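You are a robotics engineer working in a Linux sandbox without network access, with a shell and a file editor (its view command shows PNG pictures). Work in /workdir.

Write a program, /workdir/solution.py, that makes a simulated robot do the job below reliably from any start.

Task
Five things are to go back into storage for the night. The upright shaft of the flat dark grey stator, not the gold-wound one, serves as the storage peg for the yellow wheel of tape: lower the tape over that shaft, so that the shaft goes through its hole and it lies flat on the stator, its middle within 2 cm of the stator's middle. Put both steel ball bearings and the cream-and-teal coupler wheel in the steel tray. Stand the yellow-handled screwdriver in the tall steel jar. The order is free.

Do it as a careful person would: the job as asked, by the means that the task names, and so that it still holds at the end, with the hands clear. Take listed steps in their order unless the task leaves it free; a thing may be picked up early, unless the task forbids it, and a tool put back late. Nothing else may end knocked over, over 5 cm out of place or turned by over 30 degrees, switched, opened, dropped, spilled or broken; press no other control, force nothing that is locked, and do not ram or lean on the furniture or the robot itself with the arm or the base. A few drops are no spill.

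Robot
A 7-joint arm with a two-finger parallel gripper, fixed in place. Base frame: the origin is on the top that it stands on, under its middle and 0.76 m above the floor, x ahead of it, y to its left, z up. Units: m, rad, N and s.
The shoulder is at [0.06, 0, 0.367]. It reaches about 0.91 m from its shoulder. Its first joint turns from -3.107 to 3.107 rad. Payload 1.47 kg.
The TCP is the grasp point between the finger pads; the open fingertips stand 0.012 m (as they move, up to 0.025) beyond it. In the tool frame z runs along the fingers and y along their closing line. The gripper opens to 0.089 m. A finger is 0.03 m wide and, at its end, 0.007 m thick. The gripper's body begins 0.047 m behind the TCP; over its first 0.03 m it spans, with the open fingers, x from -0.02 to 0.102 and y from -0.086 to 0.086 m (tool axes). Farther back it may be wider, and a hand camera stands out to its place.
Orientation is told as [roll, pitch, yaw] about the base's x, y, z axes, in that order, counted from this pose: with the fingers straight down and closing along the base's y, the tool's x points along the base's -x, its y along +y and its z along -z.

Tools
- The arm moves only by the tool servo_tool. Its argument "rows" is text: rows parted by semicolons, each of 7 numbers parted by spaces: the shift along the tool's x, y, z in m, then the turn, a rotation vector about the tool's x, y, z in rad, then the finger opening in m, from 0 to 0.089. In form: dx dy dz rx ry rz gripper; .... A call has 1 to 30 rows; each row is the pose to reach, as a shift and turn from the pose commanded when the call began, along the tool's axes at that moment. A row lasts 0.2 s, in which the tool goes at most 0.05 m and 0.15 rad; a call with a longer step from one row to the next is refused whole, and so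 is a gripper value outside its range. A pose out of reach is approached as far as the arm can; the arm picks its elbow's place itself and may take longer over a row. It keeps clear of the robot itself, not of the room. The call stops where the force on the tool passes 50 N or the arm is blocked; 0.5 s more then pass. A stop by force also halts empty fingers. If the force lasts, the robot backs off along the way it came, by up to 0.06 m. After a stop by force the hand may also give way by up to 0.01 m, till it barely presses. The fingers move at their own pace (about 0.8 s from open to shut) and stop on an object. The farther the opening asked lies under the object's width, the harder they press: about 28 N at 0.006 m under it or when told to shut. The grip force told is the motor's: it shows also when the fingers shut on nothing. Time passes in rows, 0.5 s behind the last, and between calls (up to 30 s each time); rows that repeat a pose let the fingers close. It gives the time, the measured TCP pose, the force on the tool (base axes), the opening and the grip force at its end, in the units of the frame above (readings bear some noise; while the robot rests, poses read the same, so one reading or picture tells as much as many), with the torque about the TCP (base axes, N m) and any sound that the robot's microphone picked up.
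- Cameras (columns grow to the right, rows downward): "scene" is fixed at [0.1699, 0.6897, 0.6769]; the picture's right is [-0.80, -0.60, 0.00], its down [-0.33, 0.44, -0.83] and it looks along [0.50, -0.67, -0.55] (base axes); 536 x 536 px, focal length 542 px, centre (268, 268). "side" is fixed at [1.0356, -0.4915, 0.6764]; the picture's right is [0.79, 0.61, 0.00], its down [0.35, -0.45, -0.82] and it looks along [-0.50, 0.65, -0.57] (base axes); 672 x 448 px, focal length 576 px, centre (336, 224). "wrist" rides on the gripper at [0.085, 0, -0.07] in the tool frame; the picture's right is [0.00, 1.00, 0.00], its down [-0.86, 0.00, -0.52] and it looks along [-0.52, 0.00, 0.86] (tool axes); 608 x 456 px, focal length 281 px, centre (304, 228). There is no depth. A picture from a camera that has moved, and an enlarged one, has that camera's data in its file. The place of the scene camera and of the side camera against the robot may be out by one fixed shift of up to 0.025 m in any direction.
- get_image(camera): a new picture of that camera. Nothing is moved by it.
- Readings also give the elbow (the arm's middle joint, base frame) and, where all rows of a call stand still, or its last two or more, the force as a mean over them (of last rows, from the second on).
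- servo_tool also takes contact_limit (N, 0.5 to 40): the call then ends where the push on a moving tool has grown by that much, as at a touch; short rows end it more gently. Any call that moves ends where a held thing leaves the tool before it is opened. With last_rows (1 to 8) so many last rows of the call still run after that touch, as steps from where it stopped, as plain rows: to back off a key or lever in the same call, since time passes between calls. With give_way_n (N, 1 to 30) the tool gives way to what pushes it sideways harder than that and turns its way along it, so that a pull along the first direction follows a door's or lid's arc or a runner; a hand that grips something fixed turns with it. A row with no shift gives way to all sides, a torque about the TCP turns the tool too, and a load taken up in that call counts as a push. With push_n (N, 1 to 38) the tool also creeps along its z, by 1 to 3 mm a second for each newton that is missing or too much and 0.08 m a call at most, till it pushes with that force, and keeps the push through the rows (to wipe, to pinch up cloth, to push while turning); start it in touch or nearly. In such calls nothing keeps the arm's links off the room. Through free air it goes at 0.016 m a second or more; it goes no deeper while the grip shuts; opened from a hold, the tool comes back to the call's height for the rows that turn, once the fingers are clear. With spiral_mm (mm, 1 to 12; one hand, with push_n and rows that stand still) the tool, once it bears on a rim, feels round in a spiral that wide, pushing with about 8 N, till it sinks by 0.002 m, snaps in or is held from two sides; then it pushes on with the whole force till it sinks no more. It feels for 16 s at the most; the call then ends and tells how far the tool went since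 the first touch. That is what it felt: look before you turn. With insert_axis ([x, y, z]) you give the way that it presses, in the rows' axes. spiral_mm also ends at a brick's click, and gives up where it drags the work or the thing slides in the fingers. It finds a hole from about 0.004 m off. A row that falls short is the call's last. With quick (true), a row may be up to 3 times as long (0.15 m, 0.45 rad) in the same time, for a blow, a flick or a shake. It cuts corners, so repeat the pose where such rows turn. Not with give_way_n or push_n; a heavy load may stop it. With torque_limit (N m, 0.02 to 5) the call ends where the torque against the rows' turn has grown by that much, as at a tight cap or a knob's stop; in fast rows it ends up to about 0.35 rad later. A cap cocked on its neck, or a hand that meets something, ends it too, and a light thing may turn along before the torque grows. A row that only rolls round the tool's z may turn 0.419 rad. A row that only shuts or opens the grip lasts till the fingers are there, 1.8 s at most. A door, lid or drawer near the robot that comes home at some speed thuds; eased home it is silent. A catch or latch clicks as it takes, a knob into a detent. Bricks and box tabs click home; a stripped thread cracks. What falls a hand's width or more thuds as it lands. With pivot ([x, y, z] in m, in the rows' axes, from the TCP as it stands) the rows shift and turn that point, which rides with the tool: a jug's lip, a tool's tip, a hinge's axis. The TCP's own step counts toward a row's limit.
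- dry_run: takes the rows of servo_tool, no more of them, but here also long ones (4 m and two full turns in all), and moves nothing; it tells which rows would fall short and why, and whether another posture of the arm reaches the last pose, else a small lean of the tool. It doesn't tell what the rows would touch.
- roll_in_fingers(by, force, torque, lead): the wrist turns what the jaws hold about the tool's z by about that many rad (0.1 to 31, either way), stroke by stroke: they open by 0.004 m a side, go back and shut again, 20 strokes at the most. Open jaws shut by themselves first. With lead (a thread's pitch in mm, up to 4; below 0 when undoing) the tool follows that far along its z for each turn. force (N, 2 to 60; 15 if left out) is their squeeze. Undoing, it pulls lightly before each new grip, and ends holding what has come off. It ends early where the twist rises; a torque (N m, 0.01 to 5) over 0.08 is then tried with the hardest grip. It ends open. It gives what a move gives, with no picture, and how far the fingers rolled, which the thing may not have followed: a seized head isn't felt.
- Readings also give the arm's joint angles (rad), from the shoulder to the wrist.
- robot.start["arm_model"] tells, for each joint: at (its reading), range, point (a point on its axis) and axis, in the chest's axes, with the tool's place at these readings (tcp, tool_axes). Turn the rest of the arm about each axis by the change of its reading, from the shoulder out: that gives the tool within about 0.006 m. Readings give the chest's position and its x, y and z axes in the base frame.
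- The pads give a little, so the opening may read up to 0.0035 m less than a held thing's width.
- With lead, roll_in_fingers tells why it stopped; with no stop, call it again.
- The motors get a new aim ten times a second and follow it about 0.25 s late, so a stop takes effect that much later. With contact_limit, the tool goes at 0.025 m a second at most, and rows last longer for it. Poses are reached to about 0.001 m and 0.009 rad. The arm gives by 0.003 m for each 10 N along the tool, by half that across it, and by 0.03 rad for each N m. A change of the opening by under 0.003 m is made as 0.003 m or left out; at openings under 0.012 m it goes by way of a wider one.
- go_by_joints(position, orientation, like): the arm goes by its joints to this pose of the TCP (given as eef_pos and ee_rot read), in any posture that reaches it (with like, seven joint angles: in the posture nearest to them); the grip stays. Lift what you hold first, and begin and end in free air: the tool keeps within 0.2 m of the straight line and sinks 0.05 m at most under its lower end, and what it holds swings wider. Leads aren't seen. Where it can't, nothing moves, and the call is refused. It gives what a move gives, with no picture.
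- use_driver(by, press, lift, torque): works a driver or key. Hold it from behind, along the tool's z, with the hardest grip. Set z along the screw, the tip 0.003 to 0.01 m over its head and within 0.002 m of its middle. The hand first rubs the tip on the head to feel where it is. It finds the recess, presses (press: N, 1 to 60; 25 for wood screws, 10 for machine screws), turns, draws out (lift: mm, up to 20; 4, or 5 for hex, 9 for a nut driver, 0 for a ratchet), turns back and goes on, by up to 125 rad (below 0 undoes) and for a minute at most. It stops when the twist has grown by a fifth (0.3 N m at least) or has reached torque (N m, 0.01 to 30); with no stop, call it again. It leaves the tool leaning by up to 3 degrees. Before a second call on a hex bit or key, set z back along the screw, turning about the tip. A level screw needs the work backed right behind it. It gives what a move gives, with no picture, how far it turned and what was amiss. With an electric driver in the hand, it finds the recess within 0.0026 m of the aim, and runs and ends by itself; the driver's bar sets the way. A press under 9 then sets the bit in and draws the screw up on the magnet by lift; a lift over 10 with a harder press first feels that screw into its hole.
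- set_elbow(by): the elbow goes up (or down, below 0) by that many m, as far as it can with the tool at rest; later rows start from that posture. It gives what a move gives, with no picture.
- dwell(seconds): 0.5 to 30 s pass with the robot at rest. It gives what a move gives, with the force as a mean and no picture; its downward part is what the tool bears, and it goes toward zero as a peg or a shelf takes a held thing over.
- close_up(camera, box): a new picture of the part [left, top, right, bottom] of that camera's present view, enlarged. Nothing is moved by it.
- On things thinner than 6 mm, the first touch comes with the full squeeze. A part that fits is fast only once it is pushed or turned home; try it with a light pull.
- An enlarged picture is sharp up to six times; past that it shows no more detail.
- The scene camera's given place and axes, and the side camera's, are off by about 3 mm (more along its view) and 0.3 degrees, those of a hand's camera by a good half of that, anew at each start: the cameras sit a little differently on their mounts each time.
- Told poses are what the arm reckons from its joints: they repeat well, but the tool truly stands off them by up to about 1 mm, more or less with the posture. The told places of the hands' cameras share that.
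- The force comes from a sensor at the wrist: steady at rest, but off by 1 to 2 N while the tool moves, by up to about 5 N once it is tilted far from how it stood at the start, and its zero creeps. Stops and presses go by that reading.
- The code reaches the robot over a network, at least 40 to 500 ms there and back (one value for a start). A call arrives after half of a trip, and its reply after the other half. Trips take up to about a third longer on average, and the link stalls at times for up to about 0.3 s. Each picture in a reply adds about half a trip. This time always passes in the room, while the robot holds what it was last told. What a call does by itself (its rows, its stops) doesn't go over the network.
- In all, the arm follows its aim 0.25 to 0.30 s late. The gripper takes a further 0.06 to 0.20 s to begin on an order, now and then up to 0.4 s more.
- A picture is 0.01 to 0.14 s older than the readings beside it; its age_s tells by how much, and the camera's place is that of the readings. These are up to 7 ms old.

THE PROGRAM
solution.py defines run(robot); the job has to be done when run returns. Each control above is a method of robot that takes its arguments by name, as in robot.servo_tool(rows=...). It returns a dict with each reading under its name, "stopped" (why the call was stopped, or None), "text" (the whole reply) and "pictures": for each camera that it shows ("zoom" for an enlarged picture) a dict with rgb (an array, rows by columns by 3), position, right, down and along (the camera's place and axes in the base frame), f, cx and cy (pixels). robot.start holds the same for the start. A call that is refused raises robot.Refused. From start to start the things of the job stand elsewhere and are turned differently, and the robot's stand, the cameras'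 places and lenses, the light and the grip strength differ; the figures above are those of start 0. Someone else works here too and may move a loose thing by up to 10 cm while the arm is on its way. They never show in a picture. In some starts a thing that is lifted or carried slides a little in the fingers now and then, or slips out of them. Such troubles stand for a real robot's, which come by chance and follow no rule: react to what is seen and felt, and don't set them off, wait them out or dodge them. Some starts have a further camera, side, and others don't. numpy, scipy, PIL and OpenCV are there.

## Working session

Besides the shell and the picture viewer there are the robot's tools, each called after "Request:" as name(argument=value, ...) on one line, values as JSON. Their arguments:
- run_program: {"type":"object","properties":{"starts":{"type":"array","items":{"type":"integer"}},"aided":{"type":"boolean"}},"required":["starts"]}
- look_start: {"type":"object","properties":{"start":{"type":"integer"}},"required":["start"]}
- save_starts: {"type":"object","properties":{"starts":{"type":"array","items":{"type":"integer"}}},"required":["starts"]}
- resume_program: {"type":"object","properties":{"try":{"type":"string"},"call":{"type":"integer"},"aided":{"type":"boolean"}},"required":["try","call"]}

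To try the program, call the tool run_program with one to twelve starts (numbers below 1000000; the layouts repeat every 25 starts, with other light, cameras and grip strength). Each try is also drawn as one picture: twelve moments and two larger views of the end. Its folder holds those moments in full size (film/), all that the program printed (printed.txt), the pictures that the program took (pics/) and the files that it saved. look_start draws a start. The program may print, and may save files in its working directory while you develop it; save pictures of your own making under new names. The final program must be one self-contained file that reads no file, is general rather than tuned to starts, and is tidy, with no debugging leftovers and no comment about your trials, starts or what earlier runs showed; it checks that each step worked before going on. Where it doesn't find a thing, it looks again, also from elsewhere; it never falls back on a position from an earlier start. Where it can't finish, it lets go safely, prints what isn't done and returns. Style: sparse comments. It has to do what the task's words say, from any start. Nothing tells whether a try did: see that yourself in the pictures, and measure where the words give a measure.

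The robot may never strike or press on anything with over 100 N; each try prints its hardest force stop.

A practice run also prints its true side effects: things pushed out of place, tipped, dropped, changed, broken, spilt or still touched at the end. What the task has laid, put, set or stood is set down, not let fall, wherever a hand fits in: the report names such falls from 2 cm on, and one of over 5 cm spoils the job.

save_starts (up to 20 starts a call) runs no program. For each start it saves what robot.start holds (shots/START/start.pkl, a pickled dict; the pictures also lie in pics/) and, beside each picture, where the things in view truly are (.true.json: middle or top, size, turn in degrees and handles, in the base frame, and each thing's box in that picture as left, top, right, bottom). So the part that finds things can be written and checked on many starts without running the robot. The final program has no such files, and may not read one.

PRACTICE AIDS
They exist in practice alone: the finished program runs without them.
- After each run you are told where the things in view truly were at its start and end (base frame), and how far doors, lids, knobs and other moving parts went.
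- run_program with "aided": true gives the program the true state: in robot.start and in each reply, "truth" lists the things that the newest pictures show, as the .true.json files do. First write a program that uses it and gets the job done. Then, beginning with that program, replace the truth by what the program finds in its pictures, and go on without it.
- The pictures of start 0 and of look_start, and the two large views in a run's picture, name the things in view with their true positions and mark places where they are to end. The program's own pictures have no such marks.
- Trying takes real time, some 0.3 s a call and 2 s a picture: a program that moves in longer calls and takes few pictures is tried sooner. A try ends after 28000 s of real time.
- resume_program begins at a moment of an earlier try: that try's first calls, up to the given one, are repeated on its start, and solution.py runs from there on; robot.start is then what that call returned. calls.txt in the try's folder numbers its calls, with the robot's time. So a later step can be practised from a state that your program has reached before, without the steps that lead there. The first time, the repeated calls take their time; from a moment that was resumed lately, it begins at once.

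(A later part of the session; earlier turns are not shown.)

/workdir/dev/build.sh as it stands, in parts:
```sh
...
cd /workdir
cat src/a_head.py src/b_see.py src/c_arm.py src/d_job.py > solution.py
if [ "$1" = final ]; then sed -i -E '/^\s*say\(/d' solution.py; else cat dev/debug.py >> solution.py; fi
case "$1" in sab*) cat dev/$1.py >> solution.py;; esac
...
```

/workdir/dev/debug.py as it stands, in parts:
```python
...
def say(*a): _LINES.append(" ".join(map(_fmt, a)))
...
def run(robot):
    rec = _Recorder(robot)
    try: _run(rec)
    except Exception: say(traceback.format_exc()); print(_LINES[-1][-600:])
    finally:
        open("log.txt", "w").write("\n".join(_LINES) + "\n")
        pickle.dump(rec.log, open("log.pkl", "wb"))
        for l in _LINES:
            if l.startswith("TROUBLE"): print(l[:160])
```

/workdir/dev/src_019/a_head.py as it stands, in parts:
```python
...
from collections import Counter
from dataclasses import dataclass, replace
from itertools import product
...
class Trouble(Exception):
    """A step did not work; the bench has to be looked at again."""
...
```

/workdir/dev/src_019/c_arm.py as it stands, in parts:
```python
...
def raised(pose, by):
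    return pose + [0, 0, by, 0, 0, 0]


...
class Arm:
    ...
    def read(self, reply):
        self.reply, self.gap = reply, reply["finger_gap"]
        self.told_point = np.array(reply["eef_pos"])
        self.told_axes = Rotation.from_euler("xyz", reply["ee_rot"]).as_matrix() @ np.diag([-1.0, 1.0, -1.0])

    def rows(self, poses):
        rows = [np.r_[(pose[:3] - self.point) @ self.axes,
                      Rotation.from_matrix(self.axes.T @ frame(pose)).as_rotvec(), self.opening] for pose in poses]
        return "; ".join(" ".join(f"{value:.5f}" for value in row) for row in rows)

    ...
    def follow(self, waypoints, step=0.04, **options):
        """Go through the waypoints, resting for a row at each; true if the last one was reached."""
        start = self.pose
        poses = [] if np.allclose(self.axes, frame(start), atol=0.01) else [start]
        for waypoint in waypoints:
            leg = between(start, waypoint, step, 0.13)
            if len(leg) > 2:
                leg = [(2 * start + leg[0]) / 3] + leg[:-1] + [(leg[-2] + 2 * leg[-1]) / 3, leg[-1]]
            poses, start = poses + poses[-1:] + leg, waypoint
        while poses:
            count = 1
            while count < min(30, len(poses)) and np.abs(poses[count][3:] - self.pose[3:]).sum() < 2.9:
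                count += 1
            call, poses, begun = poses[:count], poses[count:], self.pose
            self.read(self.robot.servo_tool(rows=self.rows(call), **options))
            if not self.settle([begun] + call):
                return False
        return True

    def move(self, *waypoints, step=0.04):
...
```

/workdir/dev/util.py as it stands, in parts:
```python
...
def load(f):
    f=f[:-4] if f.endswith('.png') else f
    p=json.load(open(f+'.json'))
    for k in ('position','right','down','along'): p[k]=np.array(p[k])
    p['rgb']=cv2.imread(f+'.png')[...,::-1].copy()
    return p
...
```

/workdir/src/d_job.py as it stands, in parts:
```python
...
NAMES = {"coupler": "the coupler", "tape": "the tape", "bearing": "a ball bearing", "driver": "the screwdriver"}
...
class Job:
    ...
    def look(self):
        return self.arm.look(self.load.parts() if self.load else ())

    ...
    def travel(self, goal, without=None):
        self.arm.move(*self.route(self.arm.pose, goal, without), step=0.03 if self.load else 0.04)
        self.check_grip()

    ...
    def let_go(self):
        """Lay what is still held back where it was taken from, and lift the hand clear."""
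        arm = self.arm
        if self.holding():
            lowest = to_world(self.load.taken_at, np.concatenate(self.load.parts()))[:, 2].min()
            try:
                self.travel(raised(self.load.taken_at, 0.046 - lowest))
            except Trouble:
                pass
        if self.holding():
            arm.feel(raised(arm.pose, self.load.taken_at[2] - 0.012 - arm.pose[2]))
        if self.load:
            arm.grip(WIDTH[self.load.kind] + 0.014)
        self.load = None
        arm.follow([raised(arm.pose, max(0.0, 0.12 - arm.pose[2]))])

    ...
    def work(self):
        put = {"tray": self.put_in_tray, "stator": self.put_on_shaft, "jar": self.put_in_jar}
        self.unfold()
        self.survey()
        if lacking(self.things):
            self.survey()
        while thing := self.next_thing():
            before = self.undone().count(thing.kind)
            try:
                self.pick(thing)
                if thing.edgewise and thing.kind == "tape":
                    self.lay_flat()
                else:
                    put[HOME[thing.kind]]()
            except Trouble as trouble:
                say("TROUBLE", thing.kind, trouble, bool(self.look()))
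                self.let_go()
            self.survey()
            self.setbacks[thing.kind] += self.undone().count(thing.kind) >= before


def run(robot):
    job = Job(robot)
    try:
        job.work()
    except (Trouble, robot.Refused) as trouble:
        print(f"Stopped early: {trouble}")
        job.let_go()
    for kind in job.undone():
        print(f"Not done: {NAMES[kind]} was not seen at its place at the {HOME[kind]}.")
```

Request:
run_program(starts=[0,4,6,9,10,13], aided=true)

```text
start 0: the program ran to its end; ended at 290 s after 161 calls; force stops 0; side effects: none; picture: runs/020_start0/film.png
truly, at the start (base frame, m): insulating tape roll middle [0.717, 0.129, 0.009], turned -71.0 degrees; half-stripped stator middle [0.54, 0.284, 0.013], turned 8.0 degrees; ball bearing middle [0.569, 0.166, 0.005], turned -114.0 degrees; steel parts tray middle [0.77, -0.01, 0.018], turned 90.0 degrees; ball bearing middle [0.405, 0.128, 0.005], turned -16.0 degrees; mixer coupler middle [0.61, 0.09, 0.013], turned -118.0 degrees; yellow screwdriver middle [0.383, 0.036, 0.008], turned 70.0 degrees; steel mixer jar middle [0.903, 0.18, 0.061], turned 6.0 degrees; blue pipe stand middle [0.735, 0.338, 0.048], turned 0.0 degrees
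truly, at the end (base frame, m): insulating tape roll middle [0.54, 0.282, 0.034], turned 116.0 degrees; half-stripped stator middle [0.54, 0.284, 0.013], turned 8.0 degrees; ball bearing middle [0.718, 0.005, 0.009], turned -115.0 degrees; steel parts tray middle [0.77, -0.01, 0.018], turned 90.0 degrees; ball bearing middle [0.76, -0.044, 0.009], turned 11.0 degrees; mixer coupler middle [0.804, 0.013, 0.017], turned -112.0 degrees; yellow screwdriver middle [0.383, 0.036, 0.008], turned 70.0 degrees; steel mixer jar middle [0.903, 0.18, 0.061], turned 6.0 degrees; blue pipe stand middle [0.735, 0.338, 0.048], turned 0.0 degrees; 128 mm rewound stator middle [0.735, 0.344, 0.131], turned 0.0 degrees; rotor shell middle [0.735, 0.344, 0.12], turned 0.0 degrees; blue motor shaft middle [0.599, 0.415, 0.077], turned to -0.0 degrees (shut 0.0, open 360.0); stator shaft middle [0.54, 0.284, 0.046], slid to 0.0 (shut 0.0, open 0.01); 124 mm rewound stator middle [0.465, 0.576, 0.263], turned 0.0 degrees; split pin packet middle [0.45, 0.574, 0.278], turned 20.0 degrees; 124 mm burnt stator middle [0.464, 0.576, 0.237], turned -17.0 degrees
truly, parts that move: stator shaft slides from 0 (shut) to 10 (open) mm: 0 at the start, 0 to 0 on the way, 0 at the end; blue motor shaft turns from 0 (shut) to 360 (open) degrees: -0 at the start, -0 to -0 on the way, -0 at the end; brown motor shaft turns from 0 (shut) to 360 (open) degrees: -0 at the start, -0 to -0 on the way, -0 at the end
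TROUBLE tape forced 0.080 True
TROUBLE tape forced 0.063 True
TROUBLE tape forced 0.082 True
TROUBLE tape forced 0.058 True

start 4: the program ran to its end; ended at 511 s after 264 calls; force stops 0; side effects: tape tipped; marker/cap was pushed out of place; picture: runs/020_start4/film.png
truly, at the start (base frame, m): insulating tape roll middle [0.643, 0.187, 0.009], turned -1.0 degrees; half-stripped stator middle [0.49, 0.284, 0.013], turned 8.0 degrees; ball bearing middle [0.606, 0.062, 0.005], turned 65.0 degrees; steel parts tray middle [0.781, -0.011, 0.018], turned 89.0 degrees; ball bearing middle [0.402, 0.129, 0.005], turned 40.0 degrees; mixer coupler middle [0.585, -0.064, 0.013], turned -6.0 degrees; yellow screwdriver middle [0.333, 0.036, 0.008], turned 70.0 degrees; steel mixer jar middle [0.868, 0.17, 0.061], turned -127.0 degrees; blue pipe stand middle [0.726, 0.356, 0.048], turned -82.0 degrees; stator shaft middle [0.49, 0.284, 0.046], slid to 0.0 (shut 0.0, open 0.01); test probe middle [0.366, 0.168, 0.003], turned 90.0 degrees; test probe middle [0.373, 0.188, 0.003], turned 90.0 degrees; test lead middle [0.319, 0.298, 0.03]; test lead middle [0.31, 0.288, 0.028]; marker cap middle [0.598, 0.291, 0.006], turned -45.0 degrees; blue motor shaft middle [0.549, 0.415, 0.077], turned to -0.0 degrees (shut 0.0, open 360.0)
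truly, at the end (base frame, m): insulating tape roll middle [0.492, 0.285, 0.034], turned -39.0 degrees; half-stripped stator middle [0.49, 0.284, 0.013], turned 8.0 degrees; ball bearing middle [0.755, -0.031, 0.009], turned 131.0 degrees; steel parts tray middle [0.781, -0.011, 0.018], turned 89.0 degrees; ball bearing middle [0.717, 0.018, 0.009], turned -14.0 degrees; mixer coupler middle [0.816, 0.011, 0.017], turned 23.0 degrees; yellow screwdriver middle [0.333, 0.036, 0.008], turned 70.0 degrees; steel mixer jar middle [0.868, 0.17, 0.061], turned -127.0 degrees; blue pipe stand middle [0.726, 0.356, 0.048], turned -82.0 degrees; 128 mm rewound stator middle [0.732, 0.357, 0.131], turned -82.0 degrees; rotor shell middle [0.732, 0.357, 0.12], turned -82.0 degrees; blue motor shaft middle [0.549, 0.415, 0.077], turned to 0.0 degrees (shut 0.0, open 360.0); 124 mm rewound stator middle [0.415, 0.576, 0.263], turned 0.0 degrees; stator shaft middle [0.49, 0.284, 0.046], slid to -0.0 (shut 0.0, open 0.01); split pin packet middle [0.4, 0.574, 0.278], turned 20.0 degrees; brown motor shaft middle [0.666, 0.535, 0.08], turned to -0.0 degrees (shut 0.0, open 360.0)
truly, parts that move: stator shaft slides from 0 (shut) to 10 (open) mm: 0 at the start, 0 to 0 on the way, -0 at the end; blue motor shaft turns from 0 (shut) to 360 (open) degrees: -0 at the start, -0 to -0 on the way, 0 at the end; brown motor shaft turns from 0 (shut) to 360 (open) degrees: -0 at the start, -0 to -0 on the way, -0 at the end
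TROUBLE bearing stopped in row 2: the held thing left the tool; the commanded pose is now the measured one True
TROUBLE bearing stopped in row 7: the held thing left the tool; the commanded pose is now the measured one True
TROUBLE bearing it is not in the fingers True
TROUBLE tape forced 0.029 True
TROUBLE tape forced 0.028 True
TROUBLE tape forced 0.081 True
TROUBLE tape forced 0.075 True

start 6: the program ran to its end; ended at 460 s after 220 calls; force stops 0; side effects: none; picture: runs/020_start6/film.png
truly, at the start (base frame, m): insulating tape roll middle [0.619, 0.151, 0.009], turned -9.0 degrees; half-stripped stator middle [0.54, 0.284, 0.013], turned 8.0 degrees; ball bearing middle [0.493, -0.071, 0.005], turned 132.0 degrees; steel parts tray middle [0.77, -0.01, 0.018], turned 90.0 degrees; ball bearing middle [0.591, -0.009, 0.005], turned -102.0 degrees; mixer coupler middle [0.563, 0.057, 0.013], turned 4.0 degrees; yellow screwdriver middle [0.383, 0.036, 0.008], turned 70.0 degrees; steel mixer jar middle [0.89, 0.18, 0.061], turned 12.0 degrees; blue pipe stand middle [0.735, 0.338, 0.048], turned 0.0 degrees
truly, at the end (base frame, m): insulating tape roll middle [0.542, 0.284, 0.034], turned -70.0 degrees; half-stripped stator middle [0.54, 0.284, 0.013], turned 8.0 degrees; ball bearing middle [0.757, -0.048, 0.009], turned 115.0 degrees; steel parts tray middle [0.77, -0.01, 0.018], turned 90.0 degrees; ball bearing middle [0.718, -0.01, 0.009], turned -103.0 degrees; mixer coupler middle [0.781, 0.012, 0.017], turned 12.0 degrees; yellow screwdriver middle [0.383, 0.036, 0.008], turned 70.0 degrees; steel mixer jar middle [0.89, 0.18, 0.061], turned 12.0 degrees; blue pipe stand middle [0.735, 0.338, 0.048], turned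 0.0 degrees; 128 mm rewound stator middle [0.735, 0.344, 0.131], turned 0.0 degrees; rotor shell middle [0.735, 0.344, 0.12], turned 0.0 degrees; blue motor shaft middle [0.599, 0.415, 0.077], turned to -0.0 degrees (shut 0.0, open 360.0); stator shaft middle [0.54, 0.284, 0.046], slid to 0.0 (shut 0.0, open 0.01); 124 mm rewound stator middle [0.465, 0.576, 0.263], turned 0.0 degrees; split pin packet middle [0.45, 0.574, 0.278], turned 20.0 degrees; 124 mm burnt stator middle [0.464, 0.576, 0.237], turned -17.0 degrees
truly, parts that move: stator shaft slides from 0 (shut) to 10 (open) mm: 0 at the start, 0 to 0 on the way, 0 at the end; blue motor shaft turns from 0 (shut) to 360 (open) degrees: -0 at the start, -0 to -0 on the way, -0 at the end; sound bar power key slides from 0 (shut) to 2 (open) mm: -0 at the start, -0 to -0 on the way, -0 at the end
TROUBLE tape forced 0.029 True
TROUBLE tape it is not in the fingers True
TROUBLE tape forced 0.076 True
TROUBLE tape forced 0.062 True
TROUBLE tape forced 0.026 True

start 9: the program ran to its end; ended at 475 s after 246 calls; force stops 0; side effects: tape tipped; picture: runs/020_start9/film.png
truly, at the start (base frame, m): insulating tape roll middle [0.737, 0.161, 0.009], turned -102.0 degrees; half-stripped stator middle [0.59, 0.284, 0.013], turned 8.0 degrees; ball bearing middle [0.63, 0.013, 0.005], turned -24.0 degrees; steel parts tray middle [0.82, -0.01, 0.018], turned 90.0 degrees; ball bearing middle [0.33, 0.182, 0.005], turned -102.0 degrees; mixer coupler middle [0.636, -0.064, 0.013], turned 61.0 degrees; yellow screwdriver middle [0.433, 0.036, 0.008], turned 70.0 degrees; steel mixer jar middle [0.84, 0.148, 0.062], turned 0.0 degrees; blue pipe stand middle [0.785, 0.338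, 0.048], turned 0.0 degrees; test probe middle [0.466, 0.168, 0.003], turned 90.0 degrees; test probe middle [0.473, 0.188, 0.003], turned 90.0 degrees; test lead middle [0.41, 0.288, 0.028]; stator shaft middle [0.59, 0.284, 0.046], slid to 0.0 (shut 0.0, open 0.01); test lead middle [0.419, 0.298, 0.03]
truly, at the end (base frame, m): insulating tape roll middle [0.745, 0.244, 0.009], turned -77.0 degrees; half-stripped stator middle [0.59, 0.284, 0.013], turned 8.0 degrees; ball bearing middle [0.764, 0.019, 0.009], turned -24.0 degrees; steel parts tray middle [0.82, -0.01, 0.018], turned 90.0 degrees; ball bearing middle [0.762, -0.039, 0.009], turned -52.0 degrees; mixer coupler middle [0.827, -0.013, 0.017], turned 67.0 degrees; yellow screwdriver middle [0.433, 0.036, 0.008], turned 70.0 degrees; steel mixer jar middle [0.84, 0.148, 0.062], turned 0.0 degrees; blue pipe stand middle [0.785, 0.338, 0.048], turned 0.0 degrees; stator shaft middle [0.59, 0.284, 0.046], slid to 0.0 (shut 0.0, open 0.01); 128 mm rewound stator middle [0.785, 0.344, 0.131], turned 0.0 degrees; rotor shell middle [0.785, 0.344, 0.12], turned 0.0 degrees; test probe middle [0.473, 0.188, 0.003], turned 90.0 degrees; test probe middle [0.466, 0.168, 0.003], turned 90.0 degrees; marker cap middle [0.698, 0.291, 0.006], turned -45.0 degrees; blue motor shaft middle [0.649, 0.415, 0.077], turned to -0.0 degrees (shut 0.0, open 360.0)
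truly, parts that move: stator shaft slides from 0 (shut) to 10 (open) mm: 0 at the start, 0 to 0 on the way, 0 at the end; sound bar power key slides from 0 (shut) to 2 (open) mm: -0 at the start, -0 to -0 on the way, -0 at the end; blue motor shaft turns from 0 (shut) to 360 (open) degrees: -0 at the start, -0 to -0 on the way, -0 at the end
Not done: the tape was not seen at its place at the stator.
TROUBLE tape forced 0.031 True
TROUBLE tape forced 0.032 True
TROUBLE tape forced 0.084 True
TROUBLE tape forced 0.016 True
TROUBLE tape there is no room to grip it True
TROUBLE tape there is no room to grip it True
TROUBLE tape there is no room to grip it True
TROUBLE tape there is no room to grip it True
TROUBLE tape there is no room to grip it True
TROUBLE tape there is no room to grip it True

start 10: the program ran to its end; ended at 519 s after 252 calls; force stops 0; side effects: none; picture: runs/020_start10/film.png
truly, at the start (base frame, m): insulating tape roll middle [0.628, 0.173, 0.009], turned 106.0 degrees; half-stripped stator middle [0.49, 0.284, 0.013], turned 8.0 degrees; ball bearing middle [0.408, -0.062, 0.005], turned 38.0 degrees; steel parts tray middle [0.839, 0.004, 0.018], turned -91.0 degrees; ball bearing middle [0.363, 0.127, 0.005], turned -125.0 degrees; mixer coupler middle [0.518, -0.014, 0.013], turned -158.0 degrees; yellow screwdriver middle [0.333, 0.036, 0.008], turned 70.0 degrees; steel mixer jar middle [0.869, 0.174, 0.061], turned 53.0 degrees; blue pipe stand middle [0.685, 0.338, 0.048], turned 0.0 degrees; test probe middle [0.366, 0.168, 0.003], turned 90.0 degrees
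truly, at the end (base frame, m): insulating tape roll middle [0.491, 0.286, 0.034], turned -129.0 degrees; half-stripped stator middle [0.49, 0.284, 0.013], turned 8.0 degrees; ball bearing middle [0.785, 0.044, 0.009], turned -113.0 degrees; steel parts tray middle [0.839, 0.004, 0.018], turned -91.0 degrees; ball bearing middle [0.783, -0.005, 0.009], turned -126.0 degrees; mixer coupler middle [0.859, -0.003, 0.017], turned -157.0 degrees; yellow screwdriver middle [0.333, 0.036, 0.008], turned 70.0 degrees; steel mixer jar middle [0.869, 0.174, 0.061], turned 53.0 degrees; blue pipe stand middle [0.685, 0.338, 0.048], turned 0.0 degrees; stator shaft middle [0.49, 0.284, 0.046], slid to 0.0 (shut 0.0, open 0.01); test probe middle [0.366, 0.168, 0.003], turned 90.0 degrees; test probe middle [0.373, 0.188, 0.003], turned 90.0 degrees; 128 mm rewound stator middle [0.685, 0.344, 0.131], turned 0.0 degrees; test lead middle [0.319, 0.298, 0.03]; test lead middle [0.31, 0.288, 0.028]; rotor shell middle [0.685, 0.344, 0.12], turned 0.0 degrees
truly, parts that move: stator shaft slides from 0 (shut) to 10 (open) mm: 0 at the start, 0 to 0 on the way, 0 at the end; blue motor shaft turns from 0 (shut) to 360 (open) degrees: -0 at the start, -0 to -0 on the way, -0 at the end; brown motor shaft turns from 0 (shut) to 360 (open) degrees: -0 at the start, -0 to -0 on the way, -0 at the end
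TROUBLE bearing it is not in the fingers True
TROUBLE tape forced 0.079 True
TROUBLE tape forced 0.027 True
TROUBLE tape forced 0.034 True
TROUBLE tape forced 0.063 True

start 13: the program ran to its end; ended at 297 s after 171 calls; force stops 0; side effects: none; picture: runs/020_start13/film.png
truly, at the start (base frame, m): insulating tape roll middle [0.714, 0.192, 0.009], turned 164.0 degrees; half-stripped stator middle [0.59, 0.284, 0.013], turned 8.0 degrees; ball bearing middle [0.608, 0.169, 0.005], turned 79.0 degrees; steel parts tray middle [0.836, -0.025, 0.018], turned 72.0 degrees; ball bearing middle [0.664, 0.107, 0.005], turned -113.0 degrees; mixer coupler middle [0.606, -0.08, 0.013], turned -149.0 degrees; yellow screwdriver middle [0.433, 0.036, 0.008], turned 70.0 degrees; steel mixer jar middle [0.848, 0.154, 0.062], turned -95.0 degrees; blue pipe stand middle [0.894, 0.359, 0.049], turned 2.0 degrees; 130 mm rewound stator middle [0.384, 0.58, 0.338], turned 0.0 degrees; 130 mm burnt stator middle [0.384, 0.58, 0.312], turned 46.0 degrees; split pin packet middle [0.5, 0.574, 0.278], turned 20.0 degrees; 130 mm old stator middle [0.383, 0.581, 0.287], turned 10.0 degrees; 124 mm rewound stator middle [0.515, 0.576, 0.263], turned 0.0 degrees; 130 mm old stator middle [0.383, 0.58, 0.262], turned -133.0 degrees; 124 mm burnt stator middle [0.514, 0.576, 0.237], turned -17.0 degrees
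truly, at the end (base frame, m): insulating tape roll middle [0.591, 0.284, 0.034], turned -53.0 degrees; half-stripped stator middle [0.59, 0.284, 0.013], turned 8.0 degrees; ball bearing middle [0.778, -0.032, 0.009], turned 53.0 degrees; steel parts tray middle [0.836, -0.025, 0.018], turned 72.0 degrees; ball bearing middle [0.829, 0.005, 0.009], turned -114.0 degrees; mixer coupler middle [0.875, -0.047, 0.017], turned -160.0 degrees; yellow screwdriver middle [0.433, 0.036, 0.008], turned 70.0 degrees; steel mixer jar middle [0.848, 0.154, 0.062], turned -95.0 degrees; blue pipe stand middle [0.894, 0.359, 0.049], turned 2.0 degrees; blue motor shaft middle [0.649, 0.415, 0.077], turned to -0.0 degrees (shut 0.0, open 360.0); stator shaft middle [0.59, 0.284, 0.046], slid to 0.0 (shut 0.0, open 0.01); 124 mm rewound stator middle [0.515, 0.576, 0.263], turned 0.0 degrees; split pin packet middle [0.5, 0.574, 0.278], turned 20.0 degrees; test bulb middle [0.51, 0.464, 0.1], turned 12.0 degrees; 124 mm burnt stator middle [0.514, 0.576, 0.237], turned -17.0 degrees; 128 mm rewound stator middle [0.895, 0.366, 0.132], turned 2.0 degrees
truly, parts that move: sound bar power key slides from 0 (shut) to 2 (open) mm: -0 at the start, -0 to -0 on the way, -0 at the end; stator shaft slides from 0 (shut) to 10 (open) mm: 0 at the start, 0 to 0 on the way, 0 at the end; blue motor shaft turns from 0 (shut) to 360 (open) degrees: -0 at the start, -0 to -0 on the way, -0 at the end
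TROUBLE bearing it is not in the fingers True
TROUBLE tape forced 0.059 True
TROUBLE tape forced 0.032 True
TROUBLE tape forced 0.063 True
TROUBLE tape forced 0.033 True
```

```bash
cd /workdir; python3 - <<'EOF'
def sub(f, a, b):
    s=open(f).read(); assert s.count(a)==1, (f,a,s.count(a)); open(f,'w').write(s.replace(a,b))
C='src/c_arm.py'; D='src/d_job.py'
sub(C,'''            self.read(self.robot.servo_tool(rows=self.rows(call), **options))
''','''            try:
                self.read(self.robot.servo_tool(rows=self.rows(call), **options))
            except self.robot.Refused as refusal:
                raise Trouble(f"a move was refused ({refusal})") from refusal
''')
sub(D,'''            try:
                self.travel(raised(self.load.taken_at, 0.046 - lowest))
            except Trouble:
                pass
''','''            with suppress(Trouble):
                self.travel(raised(self.load.taken_at, 0.046 - lowest))
''')
sub('src/a_head.py','from dataclasses import','from contextlib import suppress\nfrom dataclasses import')
sub(D,'''                say("TROUBLE", thing.kind, trouble, bool(self.look()))
''','''                say("TROUBLE", thing.kind, trouble, bool(self.look()))
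                print(f"Setback with {NAMES[thing.kind]}: {trouble}.")
''')
sub(D,'''        print(f"Stopped early: {trouble}")
        job.let_go()
''','''        print(f"Stopped early: {trouble}.")
        with suppress(Trouble, robot.Refused):
            job.let_go()
''')
sub('dev/debug.py','''        for l in _LINES:
            if l.startswith("TROUBLE"): print(l[:160])
''','')
EOF
dev/build.sh
```

```text
(no output)
```

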